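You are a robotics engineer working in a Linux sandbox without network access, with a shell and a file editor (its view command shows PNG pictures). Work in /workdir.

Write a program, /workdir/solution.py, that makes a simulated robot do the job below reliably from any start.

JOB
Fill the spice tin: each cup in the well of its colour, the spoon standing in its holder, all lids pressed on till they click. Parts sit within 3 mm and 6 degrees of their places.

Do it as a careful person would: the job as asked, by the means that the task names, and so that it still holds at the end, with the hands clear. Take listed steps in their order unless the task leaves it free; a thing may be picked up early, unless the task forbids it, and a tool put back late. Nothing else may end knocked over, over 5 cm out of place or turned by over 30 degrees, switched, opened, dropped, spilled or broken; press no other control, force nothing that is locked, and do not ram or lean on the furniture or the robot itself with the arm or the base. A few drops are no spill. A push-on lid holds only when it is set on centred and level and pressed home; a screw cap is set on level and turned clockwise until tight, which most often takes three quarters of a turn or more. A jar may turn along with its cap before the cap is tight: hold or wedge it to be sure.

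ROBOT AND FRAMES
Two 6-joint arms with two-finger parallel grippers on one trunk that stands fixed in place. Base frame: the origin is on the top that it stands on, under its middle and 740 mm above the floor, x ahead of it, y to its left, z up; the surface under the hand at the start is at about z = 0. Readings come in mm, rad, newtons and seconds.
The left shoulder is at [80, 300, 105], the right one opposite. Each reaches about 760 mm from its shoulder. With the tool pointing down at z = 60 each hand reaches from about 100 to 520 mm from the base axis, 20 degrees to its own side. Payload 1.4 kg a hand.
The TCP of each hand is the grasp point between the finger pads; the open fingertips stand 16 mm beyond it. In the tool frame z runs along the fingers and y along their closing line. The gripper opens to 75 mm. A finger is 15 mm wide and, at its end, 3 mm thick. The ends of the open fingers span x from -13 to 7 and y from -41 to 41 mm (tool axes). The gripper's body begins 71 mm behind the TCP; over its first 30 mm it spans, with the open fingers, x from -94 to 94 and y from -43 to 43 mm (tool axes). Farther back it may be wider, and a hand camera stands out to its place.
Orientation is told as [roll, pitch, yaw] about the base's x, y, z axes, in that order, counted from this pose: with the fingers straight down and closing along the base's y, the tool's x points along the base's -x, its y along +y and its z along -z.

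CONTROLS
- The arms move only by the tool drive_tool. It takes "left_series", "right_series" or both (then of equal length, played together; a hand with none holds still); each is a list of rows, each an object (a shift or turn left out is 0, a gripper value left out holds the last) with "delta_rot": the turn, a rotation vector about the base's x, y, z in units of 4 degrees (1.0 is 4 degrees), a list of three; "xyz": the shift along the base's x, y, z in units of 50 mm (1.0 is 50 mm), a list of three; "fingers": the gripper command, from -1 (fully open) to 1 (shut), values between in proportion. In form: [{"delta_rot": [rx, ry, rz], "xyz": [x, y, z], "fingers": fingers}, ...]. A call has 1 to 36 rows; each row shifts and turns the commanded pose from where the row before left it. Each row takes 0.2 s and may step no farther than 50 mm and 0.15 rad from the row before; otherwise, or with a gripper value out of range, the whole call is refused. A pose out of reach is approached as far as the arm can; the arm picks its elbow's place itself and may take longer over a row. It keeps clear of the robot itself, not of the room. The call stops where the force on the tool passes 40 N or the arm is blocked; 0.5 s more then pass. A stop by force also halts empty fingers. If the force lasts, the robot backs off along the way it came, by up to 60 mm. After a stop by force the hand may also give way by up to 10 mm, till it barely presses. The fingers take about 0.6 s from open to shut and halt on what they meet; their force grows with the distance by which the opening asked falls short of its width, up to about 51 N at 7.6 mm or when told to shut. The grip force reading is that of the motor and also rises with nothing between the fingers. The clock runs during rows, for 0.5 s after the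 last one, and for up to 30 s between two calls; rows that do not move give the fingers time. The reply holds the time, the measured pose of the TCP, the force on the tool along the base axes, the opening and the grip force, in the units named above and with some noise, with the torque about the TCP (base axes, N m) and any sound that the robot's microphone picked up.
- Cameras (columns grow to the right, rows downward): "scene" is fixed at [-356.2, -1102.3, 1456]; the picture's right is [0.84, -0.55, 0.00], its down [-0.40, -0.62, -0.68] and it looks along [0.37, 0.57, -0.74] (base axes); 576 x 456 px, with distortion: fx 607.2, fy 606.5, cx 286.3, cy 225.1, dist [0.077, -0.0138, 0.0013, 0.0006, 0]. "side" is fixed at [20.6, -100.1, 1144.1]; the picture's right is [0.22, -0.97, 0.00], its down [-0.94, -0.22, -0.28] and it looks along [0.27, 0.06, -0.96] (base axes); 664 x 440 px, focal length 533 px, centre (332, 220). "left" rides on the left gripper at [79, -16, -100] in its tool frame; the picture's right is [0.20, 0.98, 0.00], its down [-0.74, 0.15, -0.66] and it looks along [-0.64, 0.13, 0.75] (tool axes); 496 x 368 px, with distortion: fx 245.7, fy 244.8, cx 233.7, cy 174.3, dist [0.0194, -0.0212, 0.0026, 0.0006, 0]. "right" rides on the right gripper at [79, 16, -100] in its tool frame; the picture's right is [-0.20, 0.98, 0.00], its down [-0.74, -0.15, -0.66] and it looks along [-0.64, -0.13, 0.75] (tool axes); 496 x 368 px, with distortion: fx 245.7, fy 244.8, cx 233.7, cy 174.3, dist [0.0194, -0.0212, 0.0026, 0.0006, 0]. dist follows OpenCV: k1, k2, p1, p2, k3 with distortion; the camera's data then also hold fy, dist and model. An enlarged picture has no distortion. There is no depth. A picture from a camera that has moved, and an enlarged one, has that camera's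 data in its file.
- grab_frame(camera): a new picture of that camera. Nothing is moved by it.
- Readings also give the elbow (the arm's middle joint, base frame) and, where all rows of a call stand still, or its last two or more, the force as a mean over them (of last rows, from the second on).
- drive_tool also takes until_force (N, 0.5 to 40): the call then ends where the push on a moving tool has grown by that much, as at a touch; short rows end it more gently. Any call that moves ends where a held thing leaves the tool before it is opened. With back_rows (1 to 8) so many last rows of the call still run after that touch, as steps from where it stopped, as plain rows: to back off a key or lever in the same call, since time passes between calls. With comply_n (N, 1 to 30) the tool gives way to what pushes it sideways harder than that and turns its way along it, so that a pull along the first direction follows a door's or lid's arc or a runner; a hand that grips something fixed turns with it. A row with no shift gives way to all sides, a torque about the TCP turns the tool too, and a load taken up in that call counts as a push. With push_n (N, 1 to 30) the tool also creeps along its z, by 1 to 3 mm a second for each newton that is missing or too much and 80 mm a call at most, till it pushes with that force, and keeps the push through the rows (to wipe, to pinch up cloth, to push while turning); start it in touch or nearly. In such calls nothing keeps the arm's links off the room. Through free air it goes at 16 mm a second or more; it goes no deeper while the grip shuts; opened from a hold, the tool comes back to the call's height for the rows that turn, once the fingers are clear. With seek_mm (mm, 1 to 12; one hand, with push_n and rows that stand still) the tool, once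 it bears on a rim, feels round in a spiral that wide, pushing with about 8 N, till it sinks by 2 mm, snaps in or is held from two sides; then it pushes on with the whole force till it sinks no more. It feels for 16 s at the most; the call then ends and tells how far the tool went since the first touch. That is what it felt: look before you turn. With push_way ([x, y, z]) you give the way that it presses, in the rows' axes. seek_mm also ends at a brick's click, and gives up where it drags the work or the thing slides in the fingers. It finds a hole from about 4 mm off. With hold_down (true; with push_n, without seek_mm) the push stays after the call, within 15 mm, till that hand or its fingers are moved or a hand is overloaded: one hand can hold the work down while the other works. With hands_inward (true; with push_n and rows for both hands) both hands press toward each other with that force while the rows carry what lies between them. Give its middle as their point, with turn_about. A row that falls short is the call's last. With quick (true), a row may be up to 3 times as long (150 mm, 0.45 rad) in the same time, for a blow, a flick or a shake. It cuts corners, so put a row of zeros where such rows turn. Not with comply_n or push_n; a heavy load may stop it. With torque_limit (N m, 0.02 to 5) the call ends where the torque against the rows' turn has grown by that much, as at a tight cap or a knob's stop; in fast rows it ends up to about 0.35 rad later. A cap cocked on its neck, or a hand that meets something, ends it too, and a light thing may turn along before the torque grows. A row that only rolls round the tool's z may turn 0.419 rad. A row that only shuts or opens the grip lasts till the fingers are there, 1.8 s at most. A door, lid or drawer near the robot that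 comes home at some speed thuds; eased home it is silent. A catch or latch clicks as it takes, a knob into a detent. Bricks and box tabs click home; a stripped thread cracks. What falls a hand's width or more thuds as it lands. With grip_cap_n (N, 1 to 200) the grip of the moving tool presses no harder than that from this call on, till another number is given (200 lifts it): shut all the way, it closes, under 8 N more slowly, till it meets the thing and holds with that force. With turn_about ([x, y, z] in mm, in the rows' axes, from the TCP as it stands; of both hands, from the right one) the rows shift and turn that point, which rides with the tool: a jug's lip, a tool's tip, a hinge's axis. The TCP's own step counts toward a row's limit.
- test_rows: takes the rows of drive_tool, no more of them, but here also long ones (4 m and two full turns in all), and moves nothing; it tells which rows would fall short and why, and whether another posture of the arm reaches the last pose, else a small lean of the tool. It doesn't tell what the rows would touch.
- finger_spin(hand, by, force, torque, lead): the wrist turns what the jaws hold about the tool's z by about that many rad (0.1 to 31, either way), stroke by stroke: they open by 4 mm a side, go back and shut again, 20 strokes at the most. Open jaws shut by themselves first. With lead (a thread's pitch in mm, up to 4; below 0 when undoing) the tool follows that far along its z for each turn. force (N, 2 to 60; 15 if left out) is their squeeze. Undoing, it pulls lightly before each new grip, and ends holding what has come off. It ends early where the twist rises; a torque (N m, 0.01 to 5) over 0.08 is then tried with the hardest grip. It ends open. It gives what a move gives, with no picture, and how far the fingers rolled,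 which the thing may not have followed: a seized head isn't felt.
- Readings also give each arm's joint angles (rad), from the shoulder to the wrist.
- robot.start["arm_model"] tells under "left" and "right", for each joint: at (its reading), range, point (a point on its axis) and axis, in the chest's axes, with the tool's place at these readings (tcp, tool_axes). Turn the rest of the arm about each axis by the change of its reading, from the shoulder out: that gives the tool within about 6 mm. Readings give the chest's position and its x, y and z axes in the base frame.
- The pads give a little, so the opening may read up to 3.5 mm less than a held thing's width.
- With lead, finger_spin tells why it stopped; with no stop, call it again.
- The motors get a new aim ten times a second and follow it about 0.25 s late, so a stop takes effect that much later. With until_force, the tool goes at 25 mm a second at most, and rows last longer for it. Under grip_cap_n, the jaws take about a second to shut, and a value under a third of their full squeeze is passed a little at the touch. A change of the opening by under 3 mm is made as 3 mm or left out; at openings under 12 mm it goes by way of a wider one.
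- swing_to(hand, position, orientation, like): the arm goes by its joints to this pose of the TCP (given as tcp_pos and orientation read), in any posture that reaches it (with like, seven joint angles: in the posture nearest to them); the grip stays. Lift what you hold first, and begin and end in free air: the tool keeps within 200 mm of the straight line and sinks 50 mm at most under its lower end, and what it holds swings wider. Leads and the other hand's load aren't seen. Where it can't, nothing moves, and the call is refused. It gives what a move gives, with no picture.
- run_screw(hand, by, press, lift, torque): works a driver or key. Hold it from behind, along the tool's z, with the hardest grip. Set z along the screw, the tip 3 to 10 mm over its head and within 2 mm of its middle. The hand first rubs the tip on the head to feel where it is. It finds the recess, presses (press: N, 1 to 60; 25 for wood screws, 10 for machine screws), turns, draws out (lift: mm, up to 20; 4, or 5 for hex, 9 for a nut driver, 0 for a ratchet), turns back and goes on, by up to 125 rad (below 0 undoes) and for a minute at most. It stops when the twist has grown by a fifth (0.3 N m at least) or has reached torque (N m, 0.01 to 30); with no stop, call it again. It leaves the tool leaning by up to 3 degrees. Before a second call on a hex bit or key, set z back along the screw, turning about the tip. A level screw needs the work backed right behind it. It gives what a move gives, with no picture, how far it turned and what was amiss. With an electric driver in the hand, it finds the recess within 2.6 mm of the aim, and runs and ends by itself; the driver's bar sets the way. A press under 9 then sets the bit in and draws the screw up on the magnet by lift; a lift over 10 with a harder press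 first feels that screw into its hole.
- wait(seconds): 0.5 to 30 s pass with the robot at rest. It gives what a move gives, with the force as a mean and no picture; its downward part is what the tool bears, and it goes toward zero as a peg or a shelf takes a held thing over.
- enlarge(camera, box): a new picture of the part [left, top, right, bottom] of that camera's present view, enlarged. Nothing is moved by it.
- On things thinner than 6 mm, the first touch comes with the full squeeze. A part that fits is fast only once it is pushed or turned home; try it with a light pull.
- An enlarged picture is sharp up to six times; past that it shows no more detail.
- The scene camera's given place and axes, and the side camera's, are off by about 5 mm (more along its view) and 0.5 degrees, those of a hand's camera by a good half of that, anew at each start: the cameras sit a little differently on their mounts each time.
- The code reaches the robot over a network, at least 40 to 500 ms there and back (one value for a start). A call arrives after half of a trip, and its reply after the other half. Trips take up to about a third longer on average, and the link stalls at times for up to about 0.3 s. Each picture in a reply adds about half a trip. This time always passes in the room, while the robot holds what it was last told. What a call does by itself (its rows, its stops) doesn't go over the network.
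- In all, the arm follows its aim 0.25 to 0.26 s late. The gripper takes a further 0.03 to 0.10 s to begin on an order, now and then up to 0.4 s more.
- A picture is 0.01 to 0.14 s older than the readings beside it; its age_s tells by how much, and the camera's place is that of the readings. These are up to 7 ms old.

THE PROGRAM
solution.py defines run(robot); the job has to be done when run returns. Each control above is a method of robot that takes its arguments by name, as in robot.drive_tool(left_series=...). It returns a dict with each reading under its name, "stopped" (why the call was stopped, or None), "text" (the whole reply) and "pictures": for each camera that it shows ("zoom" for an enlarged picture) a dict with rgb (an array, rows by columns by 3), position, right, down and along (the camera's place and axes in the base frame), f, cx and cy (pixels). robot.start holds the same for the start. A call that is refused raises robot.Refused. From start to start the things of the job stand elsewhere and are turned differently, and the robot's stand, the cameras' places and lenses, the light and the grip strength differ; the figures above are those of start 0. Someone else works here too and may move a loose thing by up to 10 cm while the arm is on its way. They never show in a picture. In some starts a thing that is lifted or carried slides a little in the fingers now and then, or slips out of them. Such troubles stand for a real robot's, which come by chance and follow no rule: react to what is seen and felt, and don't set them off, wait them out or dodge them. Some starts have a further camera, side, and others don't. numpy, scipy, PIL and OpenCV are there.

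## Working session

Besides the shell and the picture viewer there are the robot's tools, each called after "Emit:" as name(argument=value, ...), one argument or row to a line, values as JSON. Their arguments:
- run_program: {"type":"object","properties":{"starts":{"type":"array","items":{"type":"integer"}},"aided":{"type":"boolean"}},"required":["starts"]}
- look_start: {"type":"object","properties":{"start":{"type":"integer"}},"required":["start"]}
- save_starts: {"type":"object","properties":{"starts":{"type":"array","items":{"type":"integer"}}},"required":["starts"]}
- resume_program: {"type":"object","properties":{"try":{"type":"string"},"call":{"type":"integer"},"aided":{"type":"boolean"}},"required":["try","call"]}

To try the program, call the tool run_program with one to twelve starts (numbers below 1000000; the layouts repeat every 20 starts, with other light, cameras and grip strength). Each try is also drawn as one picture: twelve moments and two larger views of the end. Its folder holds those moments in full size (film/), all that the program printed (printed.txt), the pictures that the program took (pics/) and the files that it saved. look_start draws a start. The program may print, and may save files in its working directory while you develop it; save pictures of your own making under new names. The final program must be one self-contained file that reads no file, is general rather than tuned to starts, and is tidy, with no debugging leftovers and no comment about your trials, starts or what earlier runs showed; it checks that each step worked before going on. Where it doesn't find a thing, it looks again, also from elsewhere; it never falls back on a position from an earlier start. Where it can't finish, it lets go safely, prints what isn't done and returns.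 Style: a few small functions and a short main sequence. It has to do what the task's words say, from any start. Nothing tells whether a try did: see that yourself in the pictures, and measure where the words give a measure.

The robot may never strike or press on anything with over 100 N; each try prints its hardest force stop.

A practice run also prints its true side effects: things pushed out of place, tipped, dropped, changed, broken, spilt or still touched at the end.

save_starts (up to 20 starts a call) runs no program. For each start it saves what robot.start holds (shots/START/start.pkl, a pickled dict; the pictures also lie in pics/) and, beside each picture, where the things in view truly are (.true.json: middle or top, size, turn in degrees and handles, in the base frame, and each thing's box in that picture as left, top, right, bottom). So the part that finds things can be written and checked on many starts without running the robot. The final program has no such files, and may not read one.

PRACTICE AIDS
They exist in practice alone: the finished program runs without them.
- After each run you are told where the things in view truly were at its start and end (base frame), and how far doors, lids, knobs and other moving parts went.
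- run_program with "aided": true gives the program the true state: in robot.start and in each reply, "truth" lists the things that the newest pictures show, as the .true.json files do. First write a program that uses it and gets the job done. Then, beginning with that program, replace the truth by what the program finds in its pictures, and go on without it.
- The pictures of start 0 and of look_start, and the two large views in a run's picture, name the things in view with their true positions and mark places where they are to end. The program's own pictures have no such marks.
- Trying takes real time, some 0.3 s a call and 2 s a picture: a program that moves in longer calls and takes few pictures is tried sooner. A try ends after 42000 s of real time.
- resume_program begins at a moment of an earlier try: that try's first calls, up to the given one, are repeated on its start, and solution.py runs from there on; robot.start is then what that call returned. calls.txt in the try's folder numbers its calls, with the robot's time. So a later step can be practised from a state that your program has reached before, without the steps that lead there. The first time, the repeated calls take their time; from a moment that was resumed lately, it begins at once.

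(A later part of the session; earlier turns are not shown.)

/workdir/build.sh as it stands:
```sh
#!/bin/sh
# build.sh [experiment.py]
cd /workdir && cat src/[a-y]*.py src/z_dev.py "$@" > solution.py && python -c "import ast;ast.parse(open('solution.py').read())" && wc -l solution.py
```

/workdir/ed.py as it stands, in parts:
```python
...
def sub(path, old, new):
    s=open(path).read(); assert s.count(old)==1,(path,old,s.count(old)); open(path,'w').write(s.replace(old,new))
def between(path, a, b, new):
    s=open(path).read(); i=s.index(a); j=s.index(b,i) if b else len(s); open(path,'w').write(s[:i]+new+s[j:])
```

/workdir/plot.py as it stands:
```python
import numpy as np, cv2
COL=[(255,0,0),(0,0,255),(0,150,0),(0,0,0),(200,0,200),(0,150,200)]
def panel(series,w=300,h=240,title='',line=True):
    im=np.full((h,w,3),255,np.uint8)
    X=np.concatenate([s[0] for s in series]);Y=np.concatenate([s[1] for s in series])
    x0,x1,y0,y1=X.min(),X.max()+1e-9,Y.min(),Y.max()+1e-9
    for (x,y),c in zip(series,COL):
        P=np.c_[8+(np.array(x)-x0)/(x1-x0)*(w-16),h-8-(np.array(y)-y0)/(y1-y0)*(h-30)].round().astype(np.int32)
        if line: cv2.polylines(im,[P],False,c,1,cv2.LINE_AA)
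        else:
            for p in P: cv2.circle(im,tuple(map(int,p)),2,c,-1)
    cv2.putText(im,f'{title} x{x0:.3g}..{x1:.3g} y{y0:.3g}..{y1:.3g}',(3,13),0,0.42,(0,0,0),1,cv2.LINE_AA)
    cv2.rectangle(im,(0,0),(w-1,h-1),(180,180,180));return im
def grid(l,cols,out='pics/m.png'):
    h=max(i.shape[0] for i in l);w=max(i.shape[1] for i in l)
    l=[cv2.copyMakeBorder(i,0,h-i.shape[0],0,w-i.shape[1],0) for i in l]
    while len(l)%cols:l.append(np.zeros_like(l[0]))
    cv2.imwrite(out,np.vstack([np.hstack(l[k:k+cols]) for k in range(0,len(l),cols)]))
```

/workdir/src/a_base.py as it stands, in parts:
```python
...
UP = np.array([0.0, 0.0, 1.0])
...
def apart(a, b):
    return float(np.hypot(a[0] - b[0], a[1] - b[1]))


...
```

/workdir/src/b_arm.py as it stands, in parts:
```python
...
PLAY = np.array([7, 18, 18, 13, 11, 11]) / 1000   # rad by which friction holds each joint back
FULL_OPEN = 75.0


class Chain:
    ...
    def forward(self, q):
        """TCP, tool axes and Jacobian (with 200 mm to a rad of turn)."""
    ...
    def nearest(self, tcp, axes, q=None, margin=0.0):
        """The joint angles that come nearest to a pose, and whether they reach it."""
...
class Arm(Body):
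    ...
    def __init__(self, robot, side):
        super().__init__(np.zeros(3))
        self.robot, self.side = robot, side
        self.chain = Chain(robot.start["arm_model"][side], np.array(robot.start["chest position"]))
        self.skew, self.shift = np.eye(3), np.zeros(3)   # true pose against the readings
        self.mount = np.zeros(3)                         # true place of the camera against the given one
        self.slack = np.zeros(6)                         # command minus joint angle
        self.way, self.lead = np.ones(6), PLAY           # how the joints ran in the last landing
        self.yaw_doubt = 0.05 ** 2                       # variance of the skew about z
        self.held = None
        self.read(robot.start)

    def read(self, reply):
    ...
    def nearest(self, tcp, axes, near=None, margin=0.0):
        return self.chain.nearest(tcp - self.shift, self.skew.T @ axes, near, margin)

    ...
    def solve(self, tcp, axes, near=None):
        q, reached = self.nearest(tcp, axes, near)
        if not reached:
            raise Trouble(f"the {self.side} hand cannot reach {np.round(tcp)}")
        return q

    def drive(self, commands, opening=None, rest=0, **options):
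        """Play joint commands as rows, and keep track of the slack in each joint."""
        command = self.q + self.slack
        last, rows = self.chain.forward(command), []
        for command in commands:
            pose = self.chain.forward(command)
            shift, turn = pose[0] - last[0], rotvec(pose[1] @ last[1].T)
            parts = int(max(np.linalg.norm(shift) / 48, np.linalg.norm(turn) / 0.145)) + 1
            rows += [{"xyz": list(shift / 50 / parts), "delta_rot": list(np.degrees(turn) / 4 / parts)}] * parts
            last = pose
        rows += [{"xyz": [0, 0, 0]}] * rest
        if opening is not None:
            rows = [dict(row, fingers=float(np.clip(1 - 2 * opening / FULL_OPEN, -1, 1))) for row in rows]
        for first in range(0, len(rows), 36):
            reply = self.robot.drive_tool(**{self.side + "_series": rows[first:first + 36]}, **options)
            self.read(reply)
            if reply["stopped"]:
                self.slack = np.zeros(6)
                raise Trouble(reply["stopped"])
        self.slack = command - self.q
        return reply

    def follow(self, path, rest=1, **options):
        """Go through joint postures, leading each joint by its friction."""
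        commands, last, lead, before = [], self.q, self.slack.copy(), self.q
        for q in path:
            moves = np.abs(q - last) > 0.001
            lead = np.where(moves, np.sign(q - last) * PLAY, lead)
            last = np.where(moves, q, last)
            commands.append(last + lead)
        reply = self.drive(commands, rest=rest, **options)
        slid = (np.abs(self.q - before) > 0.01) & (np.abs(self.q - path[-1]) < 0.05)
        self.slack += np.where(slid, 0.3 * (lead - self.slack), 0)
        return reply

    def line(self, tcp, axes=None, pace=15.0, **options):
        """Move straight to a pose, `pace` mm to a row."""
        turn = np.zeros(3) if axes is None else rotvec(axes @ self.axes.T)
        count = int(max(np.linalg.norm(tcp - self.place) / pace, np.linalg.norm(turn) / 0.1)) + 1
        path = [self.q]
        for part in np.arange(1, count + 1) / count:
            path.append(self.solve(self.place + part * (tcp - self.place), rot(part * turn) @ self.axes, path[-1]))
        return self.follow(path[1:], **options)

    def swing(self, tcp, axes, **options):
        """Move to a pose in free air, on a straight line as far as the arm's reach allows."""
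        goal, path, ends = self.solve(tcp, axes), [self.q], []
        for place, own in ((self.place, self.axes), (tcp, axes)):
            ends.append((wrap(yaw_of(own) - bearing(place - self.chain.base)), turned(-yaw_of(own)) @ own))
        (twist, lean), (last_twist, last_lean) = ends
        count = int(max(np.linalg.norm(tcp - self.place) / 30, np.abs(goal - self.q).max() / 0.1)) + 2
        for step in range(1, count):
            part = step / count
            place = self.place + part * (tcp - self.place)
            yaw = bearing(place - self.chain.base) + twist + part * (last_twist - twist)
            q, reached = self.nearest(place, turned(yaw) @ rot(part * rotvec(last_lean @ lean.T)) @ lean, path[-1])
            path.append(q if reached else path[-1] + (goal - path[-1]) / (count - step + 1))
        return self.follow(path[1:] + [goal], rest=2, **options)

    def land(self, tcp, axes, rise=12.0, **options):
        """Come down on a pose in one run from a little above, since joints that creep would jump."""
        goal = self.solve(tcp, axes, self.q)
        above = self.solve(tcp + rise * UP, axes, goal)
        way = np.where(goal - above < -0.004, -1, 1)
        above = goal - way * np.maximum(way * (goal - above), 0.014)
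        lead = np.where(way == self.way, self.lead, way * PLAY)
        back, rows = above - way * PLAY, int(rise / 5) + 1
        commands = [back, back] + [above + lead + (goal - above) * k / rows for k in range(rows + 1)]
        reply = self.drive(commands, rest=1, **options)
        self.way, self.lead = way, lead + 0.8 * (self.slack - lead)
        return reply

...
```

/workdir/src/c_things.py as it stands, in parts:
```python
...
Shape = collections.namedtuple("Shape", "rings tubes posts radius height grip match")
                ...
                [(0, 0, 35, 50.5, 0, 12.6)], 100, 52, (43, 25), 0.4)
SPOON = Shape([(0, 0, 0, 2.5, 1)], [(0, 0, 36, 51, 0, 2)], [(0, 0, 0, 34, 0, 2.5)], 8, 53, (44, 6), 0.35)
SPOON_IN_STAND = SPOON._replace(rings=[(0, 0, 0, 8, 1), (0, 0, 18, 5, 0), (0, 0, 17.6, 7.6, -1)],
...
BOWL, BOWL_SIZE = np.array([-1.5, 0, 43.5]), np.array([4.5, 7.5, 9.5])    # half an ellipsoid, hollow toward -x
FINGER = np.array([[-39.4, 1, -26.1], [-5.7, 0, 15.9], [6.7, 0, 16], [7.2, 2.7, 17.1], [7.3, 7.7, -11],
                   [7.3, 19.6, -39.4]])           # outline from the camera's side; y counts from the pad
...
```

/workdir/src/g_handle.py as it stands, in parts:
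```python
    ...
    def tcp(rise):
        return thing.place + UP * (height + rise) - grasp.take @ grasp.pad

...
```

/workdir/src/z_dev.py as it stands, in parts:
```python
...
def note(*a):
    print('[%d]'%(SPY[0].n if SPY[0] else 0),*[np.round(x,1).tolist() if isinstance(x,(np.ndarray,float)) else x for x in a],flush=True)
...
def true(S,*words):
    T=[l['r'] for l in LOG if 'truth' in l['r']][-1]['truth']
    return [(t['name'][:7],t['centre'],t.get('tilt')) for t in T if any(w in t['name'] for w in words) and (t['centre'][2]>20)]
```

```bash
cd /workdir && cat src/g_handle.py src/z_dev.py && cat x3.py
```

```text
# ---------------------------------------------------------------- handling

CARRY = 72.0        # height of a carried thing's foot: above all that stands about
Grasp = collections.namedtuple("Grasp", "arm pad take leave")     # pinch point in the tool frame; tool axes at both ends


def hand_points(arm, opening):
    """Points on the outside of the fingers, the palm and the camera, in the tool frame."""
    z = np.array([16.5, 12, 8, 4, 0, -5, -11, -20, -30, -40])
    far, thick = -5.7 - 0.8 * (16 - z), np.interp(-z, -FINGER[3:, 2], FINGER[3:, 1])
    finger = np.vstack([np.c_[7.3 + part * (far - 7.3), thick * share, z]
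                        for part, share in ((0, 0), (0, 1), (0.5, 1), (1, 0.7))])
    corners = np.array(list(itertools.product((-1, 0, 1), repeat=3)))
    camera = [79, -16 if arm.side == "left" else 16, -100] + 14 * corners
    return np.vstack(both_fingers(finger, opening) + [camera, [0, 0, -80] + corners * [40, 55, 15]])


def best_axes(arm, thing, foot, lean, pad, opening, others, enough):
    """The reachable way to hold the thing at `foot` that leaves the hand most room, and that room."""
    pinch, outward = foot + UP * thing.shape.grip[0], bearing(foot - arm.chain.base)
    hand, options = hand_points(arm, opening) - pad, []
    near = [each for each in others if each is not thing and apart(each.pose()[0], foot) < 170 + each.shape.radius]
    for turn in range(-90, 91, 6):
        axes = tool_axes(outward + turn, lean)
        points = pinch + hand @ axes.T
        room = min([each.gap(points) for each in near] + [points[:, 2].min() + 10, enough,
                   np.linalg.norm((points - arm.chain.base)[:, :2], axis=1).min() - 90])
        options.append((room - abs(turn) / 50, room, axes))
    for _, room, axes in sorted(options, key=lambda option: -option[0])[:14]:
        tcp = pinch - axes @ pad
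        if all(arm.reaches(tcp + UP * rise, axes) for rise in (CARRY + 8 - foot[2], 0)):
            return axes, room
    return None, -np.inf


def plan_grasp(scene, arm, thing, goal, leans):
    """How the arm can take the thing and set it down at `goal`; None if it cannot."""
    width, plans = thing.shape.grip[1], []
    for lean, offset in itertools.product(leans, (-1.0, -3.5, 1.5)):
        pad = np.array([offset, 0, 10])
        leave, room = best_axes(arm, thing, goal, lean, pad, width + 5, scene.things, 6)
        take, space = best_axes(arm, thing, thing.place, lean, pad, open_for(thing), scene.things, 12)
        score = min(room, space / 2) - leans.index(lean) / 2 - abs(offset + 1) / 5
        if room > 0.5 and space > 3:
            plans.append((score, Grasp(arm, pad, take, leave)))
            if score > 4:
                break
    return max(plans, key=lambda plan: plan[0], default=(0, None))[1]


def open_for(thing):
    return min(thing.shape.grip[1] + 26, FULL_OPEN)


def expect(scene, arm, thing, closely=None):
    """Look, and make sure that the thing is still about where it was."""
    was = thing.pose()[0]
    if thing not in scene.look(arm, closely) or apart(thing.pose()[0], was) > 25:
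        raise Trouble(f"the {thing.name} is not where it was")


def pick(scene, thing, grasp):
    arm, (height, width) = grasp.arm, thing.shape.grip

    def tcp(rise):
        return thing.place + UP * (height + rise) - grasp.take @ grasp.pad

    arm.swing(tcp(max(CARRY - thing.place[2], 90 - height)), grasp.take, opening=open_for(thing))
    expect(scene, arm, thing)
    arm.line(tcp(40), grasp.take, rest=0)
    arm.land(tcp(16), grasp.take, rise=20)
    expect(scene, arm, thing, thing)
    for attempt in range(5):
        arm.land(tcp(0), grasp.take, rise=20 if attempt == 0 else 12)
        expect(scene, arm, thing, thing)
        miss = (arm.place - tcp(0)) @ turned(yaw_of(arm.axes))
        note("before grip", miss)
        if (np.abs(miss) < [1.5, 2, 1.5]).all():
            break
    arm.grip(0, grip_cap_n=30 if thing.shape is CUP else 200)
    note("gripped", arm.width)
    if not -4 < arm.width - width < 3:
        raise Trouble(f"the fingers missed the {thing.name}")
    hold(arm, thing)
    scene.look(arm, thing)
    arm.line(arm.place + UP * (CARRY - thing.pose()[0][2]))
    check_hold(scene, arm)
    note("lifted", thing.parent.place - grasp.pad, np.degrees(rotvec(thing.parent.axes)))


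def check_hold(scene, arm):
    seen = scene.look(arm, arm.held)
    if arm.held not in seen or not -4 < arm.width - arm.held.shape.grip[1] < 3:
        raise Trouble(f"the {arm.held.name} is no longer held properly")
    return seen


def hold(arm, thing):
    """From now on the thing rides between the arm's fingers."""
    pinch = Body(arm.local(thing.world(UP * thing.shape.grip[0])), parent=arm)
    thing.attach(pinch)
    pinch.place[1] = 0
    pinch.axes = rot(np.cross(thing.axes[:, 2], thing.axes[:, 2] * [1, 0, 1]))
    arm.held = thing


def holding_pose(arm, foot, axes):
    """The tool pose, close to `axes`, in which the held thing stands upright on `foot`."""
    place, own = arm.held.pose()
    axes = rot(np.cross(axes @ arm.axes.T @ own[:, 2], UP)) @ axes
    return foot - axes @ arm.local(place), axes


def line_up(scene, grasp, goal, height, within):
    """Bring the held thing over its goal in the tin, till a look shows it there."""
    arm = grasp.arm
    arm.swing(*holding_pose(arm, at_height(goal(), CARRY + 3), grasp.leave))
    for attempt in range(8):
        if scene.tin not in check_hold(scene, arm):
            raise Trouble("the tin is not where it was")
        foot, axes = arm.held.pose()
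        note("line up", foot - goal(), np.degrees(axes[:2, 2]))
        if attempt > 1 and apart(foot, goal()) < within:
            return
        arm.land(*holding_pose(arm, goal() + UP * height, grasp.leave), rise=12 if attempt else 20)


def let_go(arm, parent, opening):
    arm.grip(opening)
    arm.held.attach(parent)
    arm.held = None
    arm.line(arm.place + UP * 30)


import pickle
LOG=[]
class Spy:
    """dev only: records every call"""
    def __init__(s,robot): s.r=robot; s.start=robot.start; s.Refused=robot.Refused; s.tag=''; s.scene=None; s.n=0; s.first=0
    def __getattr__(s,name):
        f=getattr(s.r,name)
        def call(**kw):
            r=f(**kw);s.n+=1;SPY[0]=s
            st=snap(s.scene) if name=='grab_frame' and s.scene else None
            LOG.append(dict(name=name,kw=kw,tag=s.tag,r={k:v for k,v in r.items()},state=st))
            if r.get('stopped') or (name=='drive_tool' and any(w in r['text'].lower() for w in('click','sound','thud','heard'))): note('REPLY',r.get('stopped'),[l for l in r['text'].split('\n') if not l.startswith(('left_','right_','chest','time'))],[k for k in r if not k.startswith(('left_','right_','chest','time'))])
            return r
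        return call
    def save(s,**extra): pickle.dump(dict(log=LOG,start=s.start,first=s.first,**extra),open('log.pkl','wb'))
SPY=[None]
def snap(S):
    ix={id(t):i for i,t in enumerate(S.things)}
    def par(t):
        p=t.parent
        return None if p is None else ix[id(p)] if id(p) in ix else (p.parent.side,p.place.copy(),p.axes.copy())
    return dict(things=[(t.name,t.place.copy(),t.axes.copy(),par(t)) for t in S.things],arms={a.side:(a.skew,a.shift,a.mount,a.yaw_doubt,a.slack.copy(),S.last_look.get(a,[None])[0]) for a in(S.left,S.right)})
def note(*a):
    print('[%d]'%(SPY[0].n if SPY[0] else 0),*[np.round(x,1).tolist() if isinstance(x,(np.ndarray,float)) else x for x in a],flush=True)
def restore(S,st):
    A={'left':S.left,'right':S.right};S.things=[]
    for n,p,a,par in st['things']:
        sh={'tin':TIN,'lid':LID,'big lid':BIG_LID,'spoon':SPOON}.get(n,CUP);S.things.append(Thing(n,sh,p,a) if n!='spoon' else Spoon(n,SPOON if par is not None else SPOON_IN_STAND,p,a))
    for a in A.values(): a.held=None
    for t,(n,p,a,par) in zip(S.things,st['things']):
        if isinstance(par,int): t.parent=S.things[par]
        elif par: t.parent=Body(par[1],par[2],A[par[0]]);A[par[0]].held=t
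    S.tin=next(iter(S.loose('tin')),None)
    for s,a in A.items():
        a.skew,a.shift,a.mount,a.yaw_doubt,a.slack,ll=st['arms'][s];a.place,a.axes=a.read_tcp+a.shift,a.skew@a.read_axes
        S.last_look.pop(a,None)
        if ll is not None: S.last_look[a]=(ll,{})
def begin(robot):
    robot=Spy(robot)
    if 'STATE' in globals(): robot.start={**STATE['start'],**robot.start};robot.n=robot.first=STATE['call']
    S=Scene(robot);robot.scene=S
    if 'STATE' in globals(): restore(S,STATE['state'])
    return robot,S
def true(S,*words):
    T=[l['r'] for l in LOG if 'truth' in l['r']][-1]['truth']
    return [(t['name'][:7],t['centre'],t.get('tilt')) for t in T if any(w in t['name'] for w in words) and (t['centre'][2]>20)]
def land2(self,tcp,axes,rise,pace,wig,wrows,gain):
    path=[self.solve(tcp+UP*h,axes,self.q) for h in np.linspace(rise,0,int(np.ceil(rise/pace))+1)]
    goal=path[-1];travel=goal-path[0];runs=np.abs(travel)>0.012
    way=np.where(runs,np.sign(travel),1);lead=np.where(way==self.way,self.lead,way*PLAY)
    top=np.where(runs,path[0]-way*PLAY,self.q+self.slack)
    back=np.where(runs,top,goal-PLAY-wig)
    fw=[np.where(runs,top,goal+lead-wig*(1-k/wrows)) for k in range(1,wrows+1)]
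    self.drive([top,top,back,back]+fw+[fw[-1]]+[np.where(runs,q,goal)+lead for q in path],rest=1)
    self.way,self.lead=way,lead+gain*(self.slack-lead)
    return goal-self.q,travel
def run(robot):
    robot,S=begin(robot);L,R=S.left,S.right
    L.swing(np.array([300,420,140.]),tool_axes(0,10))
    rng=np.random.default_rng(1)
    V=[(25,8,.015,1),(25,8,.03,1),(25,8,.03,3),(25,13,.05,2),(25,25,.05,4),(40,10,.03,2),(40,20,.08,3)]
    res={v:[] for v in V}
    for p,yaw,lean in(((410,-80,85),35,14),((290,-230,85),50,10),((380,-300,85),-40,10),((400,40,85),45,24)):
        for v in V:
            P=np.array(p,float)+rng.normal(0,5,3);A=tool_axes(yaw,lean)
            R.swing(P+[-50,10,30],A);R.swing(P+UP*v[0],A);E=[]
            for k in range(6):
                if k==4: P=P+rng.normal(0,1.5,3)
                e,tr=land2(R,P,A,*v,.8)
                E.append(np.r_[(R.place-P)@turned(bearing(P-R.chain.base)),e*1000])
            res[v].append(E)
        print(p,np.round(tr*1000))
    for v in V:
        E=np.array(res[v]);rms=lambda a:np.sqrt((a**2).mean(axis=tuple(range(a.ndim-1)))).round(1).tolist()
        print(v,'first',rms(E[:,0,:3]),'2nd',rms(E[:,1,:3]),'later',rms(E[:,2:,:3]),'joints',rms(E[:,2:,3:]))
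    robot.save(res=res)
```

```bash
cd /workdir && cat x2.py | head -40; cat dev.py; cat show.py; python - <<'E'
import pickle,json,glob
d=pickle.load(open('runs/012_start0/log.pkl','rb'))
print([(l['name'],list(l['r'].get('pictures',{}))) for l in d['log'][:6]])
t=json.load(open(glob.glob('shots/0/pics/*side.true.json')[0]))
print(t if not isinstance(t,list) else [ {k:v for k,v in x.items() if k!='box'} for x in t][:22])
E
```

```text
def sink(R,depth,pace=8.0,**kw):
    J=R.chain.forward(R.q)[2]
    dq=np.linalg.solve(J,np.r_[-R.skew.T@UP*depth,0,0,0]);c=R.q+R.slack
    n=int(abs(depth)/pace)+1
    return R.drive([c+dq*k/n for k in range(1,n+1)],rest=2,**kw)
def run(robot):
    robot,S=begin(robot);L,R=S.left,S.right
    try:
        lid=R.held;cup=S.packed('mustard')[0];goal=lambda:cup.world(UP*37)
        def rep(w):
            S.look(R,lid);note(w,lid.pose()[0]-goal(),np.degrees(lid.pose()[1][:2,2]),R.force,R.read_tcp,true(S,'lid','mustard'))
        rep('start')
        sink(R,12);rep('in')
        R.grip(24);R.held.attach(cup);R.held=None;rep('open')
        for d in(10,10,10,10,10,10,10):
            sink(R,d);note(d,R.force,R.read_tcp,true(S,'lid','mustard'))
        sink(R,-60,20);rep('eased')
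        sink(R,-50,20);rep('up')
    finally: robot.save()
import pickle,glob,json,sys,time
for _f in sorted(glob.glob('/workdir/src/[a-y]*.py')): exec(compile(open(_f).read(),_f,'exec'))
from plot import grid
class Fake:
    def __init__(s,start): s.start=start
def frames(run,tag=None):
    """yield (arms, side, picture, entry) along a Spy log"""
    d=pickle.load(open(f'/workdir/runs/{run}/log.pkl','rb'));F=Fake(d['start']);A={s:Arm(F,s) for s in('left','right')}
    for l in d['log']:
        r=l['r']
        if 'left_tcp_pos' in r:
            for a in A.values(): a.read(r)
        if r.get('pictures') and (tag is None or l['tag']==tag): yield A,l['kw']['camera'],list(r['pictures'].values())[0],l
def overlay(view,things,s=2,gamma=.7,others=()):
    im=cv2.resize((255*view.rgb**gamma).astype(np.uint8)[...,::-1],None,fx=s,fy=s,interpolation=cv2.INTER_CUBIC)
    for t in things:
        P,_=open_edges(view,t,list(things)+list(others))
        for u in view.pixels(P): cv2.circle(im,(int(round((u[0]+.5)*s-.5)),int(round((u[1]+.5)*s-.5))),1 if s>2 else 0,(0,255,0),-1)
    cs,_=cv2.findContours(cv2.resize(view.free,None,fx=s,fy=s).astype(np.uint8),cv2.RETR_LIST,cv2.CHAIN_APPROX_SIMPLE);cv2.drawContours(im,cs,-1,(255,0,255),1)
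    return im
def truth(n):
    T=[]
    for c in ('scene','side','left','right'):
        try: L=json.load(open(f'/workdir/shots/{n%20}/pics/000_{c}.true.json'))['things']
        except FileNotFoundError: continue
        for t in L:
            if not any(t['centre']==u['centre'] for u in T): T.append(t)
    return T
def as_things(T):
    out=[]
    for t in T:
        n=t['name'];sh=TIN if 'tin' in n.split() else LID if 'clear' in n else BIG_LID if 'big' in n else SPOON if 'spoon' in n else CUP if 'cup' in n else None
        if sh: out.append(Thing(n.split()[0] if sh is CUP else {id(TIN):'tin',id(LID):'lid',id(BIG_LID):'big lid',id(SPOON):'spoon'}[id(sh)],sh,at_height(t['centre'],t['foot_top_z'][0]),turned(t['yaw']+90)))
    return out
np.set_printoptions(precision=2,suppress=True,linewidth=170)
from dev import *
exec(open("/workdir/src/z_dev.py").read())
def looks(run):
    """replay each look: yields call number, scene, arm, views (state restored to before the look)"""
    d=pickle.load(open(f'/workdir/runs/{run}/log.pkl','rb'));S=Scene(Fake(d['start']));A={'left':S.left,'right':S.right};L=d['log']
    for i,l in enumerate(L):
        r=l['r']
        if 'left_tcp_pos' in r:
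            for a in A.values(): a.read(r)
        if l['name']=='grab_frame' and l['state']:
            def make(l=l,i=i):
                restore(S,l['state']);a=A[l['kw']['camera']];V=[View(a,l['r']['pictures'][a.side])]
                if i+1<len(L) and L[i+1]['name']=='enlarge': V.append(View(a,L[i+1]['r']['pictures']['zoom']))
                S.frame=lambda a:V[0];S.close_up=lambda v,p:V[-1]
                return S,a,V
            yield i+1+d.get('first',0),make
def focus(S,a,V):
    if len(V)<2: return None
    if a.held: return a.held
    return min([t for t in S.things if t.shape is not TIN],key=lambda t:np.linalg.norm(V[1].pixels(t.world(UP*t.shape.height/2))-np.array(V[1].size)/2))
if __name__=='__main__':
    out=[];want=[int(x) for x in sys.argv[4:]]
    for n,make in looks(sys.argv[1]):
        if n in want:
            S,a,V=make();seen=S.look(a,focus(S,a,V))
            print(n,a.place,np.degrees(rotvec(a.skew)),a.shift,[(t.name,t.pose()[0].round(1).tolist()) for t in seen])
            for v in V:
                im=overlay(v,seen,float(sys.argv[3]),others=S.things);cv2.putText(im,str(n),(5,18),0,.6,(0,0,255),2);out.append(im)
    grid(out,int(sys.argv[2]),'pics/m.jpg')
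[('drive_tool', []), ('drive_tool', []), ('grab_frame', ['right']), ('drive_tool', []), ('grab_frame', ['right']), ('drive_tool', [])]
{'time_s': 0.0, 'things': [{'name': 'round spice tin', 'centre': [377.0, -86.0, 25.0], 'size': [192.0, 192.0, 50.0], 'yaw': -84.0, 'tilt': 0, 'foot_top_z': [0.0, 50.0], 'box': [317, 166, 406, 255]}, {'name': 'little brass spoon', 'centre': [447.0, 369.0, 30.0], 'size': [15.0, 6.0, 53.0], 'yaw': -90.0, 'tilt': 0, 'foot_top_z': [4.0, 57.0]}, {'name': 'mustard cup', 'centre': [237.0, 94.0, 25.0], 'size': [56.0, 56.0, 42.0], 'yaw': -90.0, 'tilt': 0, 'foot_top_z': [4.0, 46.0], 'box': [251, 238, 279, 266]}, {'name': 'masoor cup', 'centre': [237.0, 186.0, 25.0], 'size': [56.0, 56.0, 42.0], 'yaw': -90.0, 'tilt': 0, 'foot_top_z': [4.0, 46.0], 'box': [210, 228, 238, 256]}, {'name': 'turmeric cup', 'centre': [238.0, 278.0, 25.0], 'size': [56.0, 56.0, 42.0], 'yaw': -90.0, 'tilt': 0, 'foot_top_z': [4.0, 46.0], 'box': [168, 218, 198, 247]}, {'name': 'fennel cup', 'centre': [239.0, 370.0, 25.0], 'size': [56.0, 56.0, 42.0], 'yaw': -90.0, 'tilt': 0, 'foot_top_z': [4.0, 46.0], 'box': [138, 209, 158, 237]}, {'name': 'cumin cup', 'centre': [341.0, 94.0, 25.0], 'size': [56.0, 56.0, 42.0], 'yaw': -90.0, 'tilt': 0, 'foot_top_z': [4.0, 46.0], 'box': [264, 193, 291, 221]}, {'name': 'chilli cup', 'centre': [341.0, 186.0, 25.0], 'size': [56.0, 56.0, 42.0], 'yaw': -90.0, 'tilt': 0, 'foot_top_z': [4.0, 46.0], 'box': [224, 184, 251, 212]}, {'name': 'urad cup', 'centre': [342.0, 278.0, 25.0], 'size': [56.0, 56.0, 42.0], 'yaw': -90.0, 'tilt': 0, 'foot_top_z': [4.0, 46.0], 'box': [183, 175, 211, 203]}, {'name': 'clear cup lid', 'centre': [343.0, 370.0, 16.0], 'size': [58.0, 58.0, 24.0], 'yaw': -90.0, 'tilt': 0, 'foot_top_z': [4.0, 28.0], 'box': [148, 171, 174, 195]}, {'name':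 'clear cup lid', 'centre': [445.0, 93.0, 16.0], 'size': [58.0, 58.0, 24.0], 'yaw': -90.0, 'tilt': 0, 'foot_top_z': [4.0, 28.0], 'box': [278, 157, 302, 179]}, {'name': 'clear cup lid', 'centre': [445.0, 185.0, 16.0], 'size': [58.0, 58.0, 24.0], 'yaw': -90.0, 'tilt': 0, 'foot_top_z': [4.0, 28.0], 'box': [239, 148, 265, 170]}, {'name': 'clear cup lid', 'centre': [446.0, 277.0, 16.0], 'size': [58.0, 58.0, 24.0], 'yaw': -90.0, 'tilt': 0, 'foot_top_z': [4.0, 28.0], 'box': [202, 139, 226, 162]}, {'name': 'clear cup lid', 'centre': [221.0, -308.0, 16.0], 'size': [58.0, 58.0, 24.0], 'yaw': -84.0, 'tilt': 0, 'foot_top_z': [4.0, 28.0], 'box': [434, 290, 452, 317]}, {'name': 'clear cup lid', 'centre': [324.0, -297.0, 16.0], 'size': [58.0, 58.0, 24.0], 'yaw': -84.0, 'tilt': 0, 'foot_top_z': [4.0, 28.0], 'box': [437, 244, 463, 269]}, {'name': 'clear cup lid', 'centre': [427.0, -285.0, 16.0], 'size': [58.0, 58.0, 24.0], 'yaw': -84.0, 'tilt': 0, 'foot_top_z': [4.0, 28.0], 'box': [439, 198, 466, 223]}]}
```

View /workdir/start0/pics/000_scene.png

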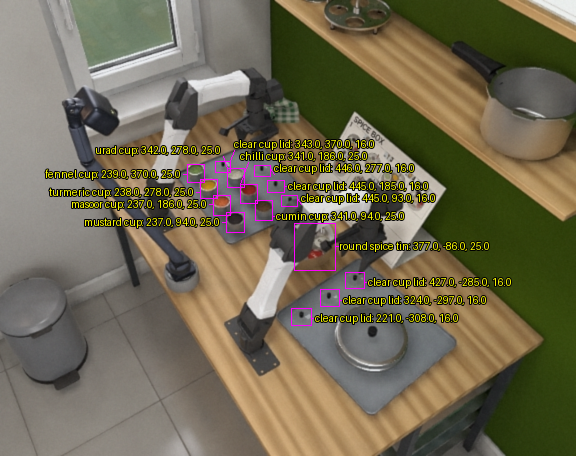

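```bash
cd /workdir && cat x1.py | head -50; cat t5.py | head -40; nproc; ls runs | tail -8
```

```text
def inspect(S,arm,thing):
    v=S.frame(arm);V=[v,S.close_up(v,thing.corners(8))]
    sup=fit(V,[S.tin]+S.packed(),{arm:([1,1,0],[0,0,2]),S.tin:([0,0,2],[3,3,0]),thing:([3,3,0],[3,3,3])},S.things);arm.learn()
    return sup[thing]
def run(robot):
    robot=Spy(robot);S=Scene(robot);robot.scene=S;L,R=S.left,S.right
    try:
        L.swing(np.array([300,420,140.]),tool_axes(0,10))
        V=[]
        for p,yaw in(((330,-340,145),70),((310,-150,145),70),((310,-260,145),-70),((290,-430,145),-70),((260,40,135),70),((330,-140,145),40)):
            R.swing(np.array(p,float),tool_axes(yaw,8));V.append(S.frame(R))
            if len(V)==3: calibrate(R,V);note('mount',R.mount)
            if len(V)>=3: S.look(R)
        for name in('mustard','cumin'):
            cup=S.loose(name)[0];goal=lambda:S.tin.world(WELLS[name]+UP*4)
            g=plan_grasp(S,R,cup,goal(),(10,15,20,25,30));note(name,g.pad,g.take[:,2],g.leave[:,2])
            pick(S,cup,g)
            line_up(S,g,goal,13,.5)
            R.land(*holding_pose(R,goal()-UP*4,g.leave),rise=28);note('down',cup.pose()[0]-goal(),R.force,R.slack*1000)
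            let_go(R,S.tin,61)
            note('cup in tin',inspect(S,R,cup),cup.place-WELLS[name],np.degrees(cup.axes[:2,2]))
            R.line(R.place+UP*15)
            goal=lambda:cup.world(UP*37)
            for k in range(3):
                lid=min(S.loose('lid'),key=lambda t:t.place[1])
                g=plan_grasp(S,R,lid,goal(),(10,15,20,25,30));note('lid',g.pad,g.take[:,2],g.leave[:,2])
                try: pick(S,lid,g);break
                except Trouble as e:
                    note(str(e),lid.place);R.line(at_height(R.place,110));S.look(R)
            line_up(S,g,goal,10,.5)
            R.land(*holding_pose(R,goal()-UP*2,g.leave),rise=24);note('down',lid.pose()[0]-goal(),R.force,R.slack*1000)
            S.look(R,lid);note('down',lid.pose()[0]-goal(),np.degrees(lid.pose()[1][:2,2]))
            for n in(8,16,28):
                r=R.drive([],rest=6,push_n=n,push_way=[0,0,-1]);note('push',n,lid.pose()[0]-goal(),R.force)
            S.look(R,lid);note('pushed',lid.pose()[0]-goal(),np.degrees(lid.pose()[1][:2,2]))
            let_go(R,cup,30);note('lid on cup',inspect(S,R,lid),lid.place,np.degrees(lid.axes[:2,2]))
            R.line(R.place+UP*15)
    finally: robot.save()
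from dev import *
out=[]
for f in sorted(glob.glob('runs/008_start*')):
  n=int(f.split('start')[1]);T=as_things(truth(n));S=None;log=[]
  V={'left':[],'right':[]}
  for A,s,p,l in frames(f[5:],'survey'): V[s].append(View(A[s],p))
  for s in V: calibrate(A[s],V[s])
  M={s:A[s].mount for s in A}
  for k,(A,s,p,l) in enumerate(frames(f[5:],'survey')):
    if S is None: S=Scene(A['left'].robot);S.left,S.right=A['left'],A['right']
    A[s].mount=M[s]
    v=View(A[s],p);S.frame=lambda a:v;seen=S.look(A[s]);log.append(np.r_[np.degrees(rotvec(A[s].skew)),A[s].shift[2]].round(1).tolist())
    if n==int(sys.argv[1]): out.append(overlay(v,seen,1.2))
  r=[]
  for x in S.things:
    c=[t for t in T if t.name==x.name and apart(t.place,x.place)<30]
    r.append(x.name[:3]+(' %d'%apart(c[0].place,x.place) if c else ' ?%s'%x.place[:2].round()))
  print(n,len(S.things),', '.join(sorted(r)));print('    ',str(log).replace(', ',','))
grid(out,3,'pics/m.jpg')
2
012_start0
013_start0
014_start0
015_start0
015_start5
016_start0
016_start5
017_start14
```

```bash
cd /workdir
cat > /tmp/e.py <<'E'
from ed import *
p='src/b_arm.py'
sub(p,'''FULL_OPEN = 75.0
''','''STIFFNESS = np.array([80, 80, 80, 10, 10, 10]) * 1000     # N mm for each rad that a joint lags
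FULL_OPEN = 75.0
''')
sub(p,'''        self.held = None
        self.read(robot.start)
''','''        self.held, self.snaps = None, 0
        self.read(robot.start)
''')
sub(p,'''            self.read(reply)
            if reply["stopped"]:''','''            self.read(reply)
            self.snaps += "snap" in str(reply.get("heard"))
            if reply["stopped"]:''')
sub(p,'''        self.slack = command - self.q
        return reply
''','''        self.slack = command - self.q
''')
sub(p,'''        reply = self.drive(commands, rest=rest, **options)
        slid''','''        self.drive(commands, rest=2, **options)
        slid''')
sub(p,'''        self.slack += np.where(slid, 0.3 * (lead - self.slack), 0)
        return reply
''','''        self.slack += np.where(slid, 0.3 * (lead - self.slack), 0)
''')
sub(p,"def follow(self, path, rest=1, **options)","def follow(self, path, **options)")
s=open(p).read()
a=s.index("    def line(self");b=s.index("    def swing(self")
s=s[:a]+s[b:]
s=s.replace("        return self.follow(path[1:] + [goal], rest=2, **options)","        self.follow(path[1:] + [goal], **options)")
a=s.index("    def land(self")
s=s[:a]+'''    def plumb_line(self, tcp, axes, heights):
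        """The postures at these heights over a pose, and which joints have a way to run between them."""
        path = np.array([self.nearest(tcp + UP * height, axes, self.q)[0] for height in heights])
        return path, np.abs(path[-1] - path[0]) > 0.0004 * min(abs(heights[-1] - heights[0]), 30)

    def lift(self, height, **options):
        """Go straight up, or down. Joints with hardly any way are left alone, as they would jump."""
        path, runs = self.plumb_line(self.place, self.axes, np.linspace(0, height, int(abs(height) / 9) + 2))
        way = np.sign(path[-1] - path[0])
        lead = np.where(self.slack * way > 0, way * np.minimum(self.slack * way, 1.5 * PLAY), way * PLAY)
        self.drive([np.where(runs, q + lead, self.q + self.slack) for q in path[1:]], rest=1, **options)

    def land(self, tcp, axes, rise):
        """Come straight down on a pose from `rise` above it. Up there, joints with hardly any way take a run-up."""
        goal = self.solve(tcp, axes, self.q)
        path, runs = self.plumb_line(tcp, axes, np.linspace(rise, 0, int(rise / 9) + 2))
        way = np.where(runs, np.sign(goal - path[0]), 1)
        lead = np.where(way == self.way, self.lead, way * PLAY)
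        stays, now = ~runs & (np.abs(goal - self.q) < 0.0012), self.q + self.slack
        if tcp[2] + rise > self.place[2] + 5:
            self.lift(tcp[2] + rise - self.place[2])
        top = np.where(runs, path[0] - way * PLAY, now)
        run_up = [goal - PLAY - 0.03] * 2 + [goal + lead - back for back in (0.02, 0.01, 0, 0)]
        self.drive([np.where(runs | stays, top, q) for q in run_up]
                   + [np.where(stays, now, np.where(runs, q, goal) + lead) for q in path], rest=1)
        self.way, self.lead = way, lead + 0.4 * np.where(stays, 0, self.slack - lead)

    def settle(self, tcp, axes, rise, within):
        """Land again and again, till the readings show the TCP close to its goal."""
        for attempt in range(5):
            self.land(tcp, axes, rise)
            if apart(self.place, tcp) < within * (1 + attempt / 4) and abs(self.place[2] - tcp[2]) < 2.5:
                return

    def press(self, forces):
        """Press straight down, harder and harder, till something snaps."""
        before, snaps = self.q + self.slack, self.snaps
        give = -self.chain.forward(self.q)[2][2] / STIFFNESS
        for force in forces:
            self.drive([before + give * (force - 3), before + give * force], rest=2)
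            note("press", force, self.force, self.place)
            if self.snaps > snaps:
                break
        self.drive([before + give * force / 2, before])

    def grip(self, opening, **options):
        self.drive([], opening=opening, rest=4, **options)


'''
open(p,'w').write(s)

p='src/c_things.py'
between(p,'SPOON = Shape(','FINGER = ','''SPOON = Shape([(0, 0, 0, 2.5, 1)], [(0, 0, 36, 51, 0, 2)], [(0, 0, 0, 32, 0, 2.5)], 8, 53, (44, 6), 0.35)
SPOON_IN_STAND = SPOON._replace(rings=[(0, 0, 0, 6.8, 1), (0, 0, 15.9, 3.76, 0), (0, 0, 15.9, 6.8, -1)],
                                posts=[(0, 0, 0, 15.5, 0, 6.8), (0, 0, 16, 32, 0, 2.5)])
BOWL, BOWL_SIZE = np.array([-2.1, 0, 42.9]), np.array([4.7, 7.5, 10.1])    # half an ellipsoid, hollow toward -x
''')
E
PYTHONPATH=. python /tmp/e.py; cat ed.py; grep -n "FINGER = " -B5 src/c_things.py | cut -c1-150
```

```text
import re
def sub(path, old, new):
    s=open(path).read(); assert s.count(old)==1,(path,old,s.count(old)); open(path,'w').write(s.replace(old,new))
def between(path, a, b, new):
    s=open(path).read(); i=s.index(a); j=s.index(b,i) if b else len(s); open(path,'w').write(s[:i]+new+s[j:])
20-                [(0, 0, 35, 50.5, 0, 12.6)], 100, 52, (43, 25), 0.4)
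21-SPOON = Shape([(0, 0, 0, 2.5, 1)], [(0, 0, 36, 51, 0, 2)], [(0, 0, 0, 32, 0, 2.5)], 8, 53, (44, 6), 0.35)
22-SPOON_IN_STAND = SPOON._replace(rings=[(0, 0, 0, 6.8, 1), (0, 0, 15.9, 3.76, 0), (0, 0, 15.9, 6.8, -1)],
23-                                posts=[(0, 0, 0, 15.5, 0, 6.8), (0, 0, 16, 32, 0, 2.5)])
24-BOWL, BOWL_SIZE = np.array([-2.1, 0, 42.9]), np.array([4.7, 7.5, 10.1])    # half an ellipsoid, hollow toward -x
25:FINGER = np.array([[-39.4, 1, -26.1], [-5.7, 0, 15.9], [6.7, 0, 16], [7.2, 2.7, 17.1], [7.3, 7.7, -11],
```

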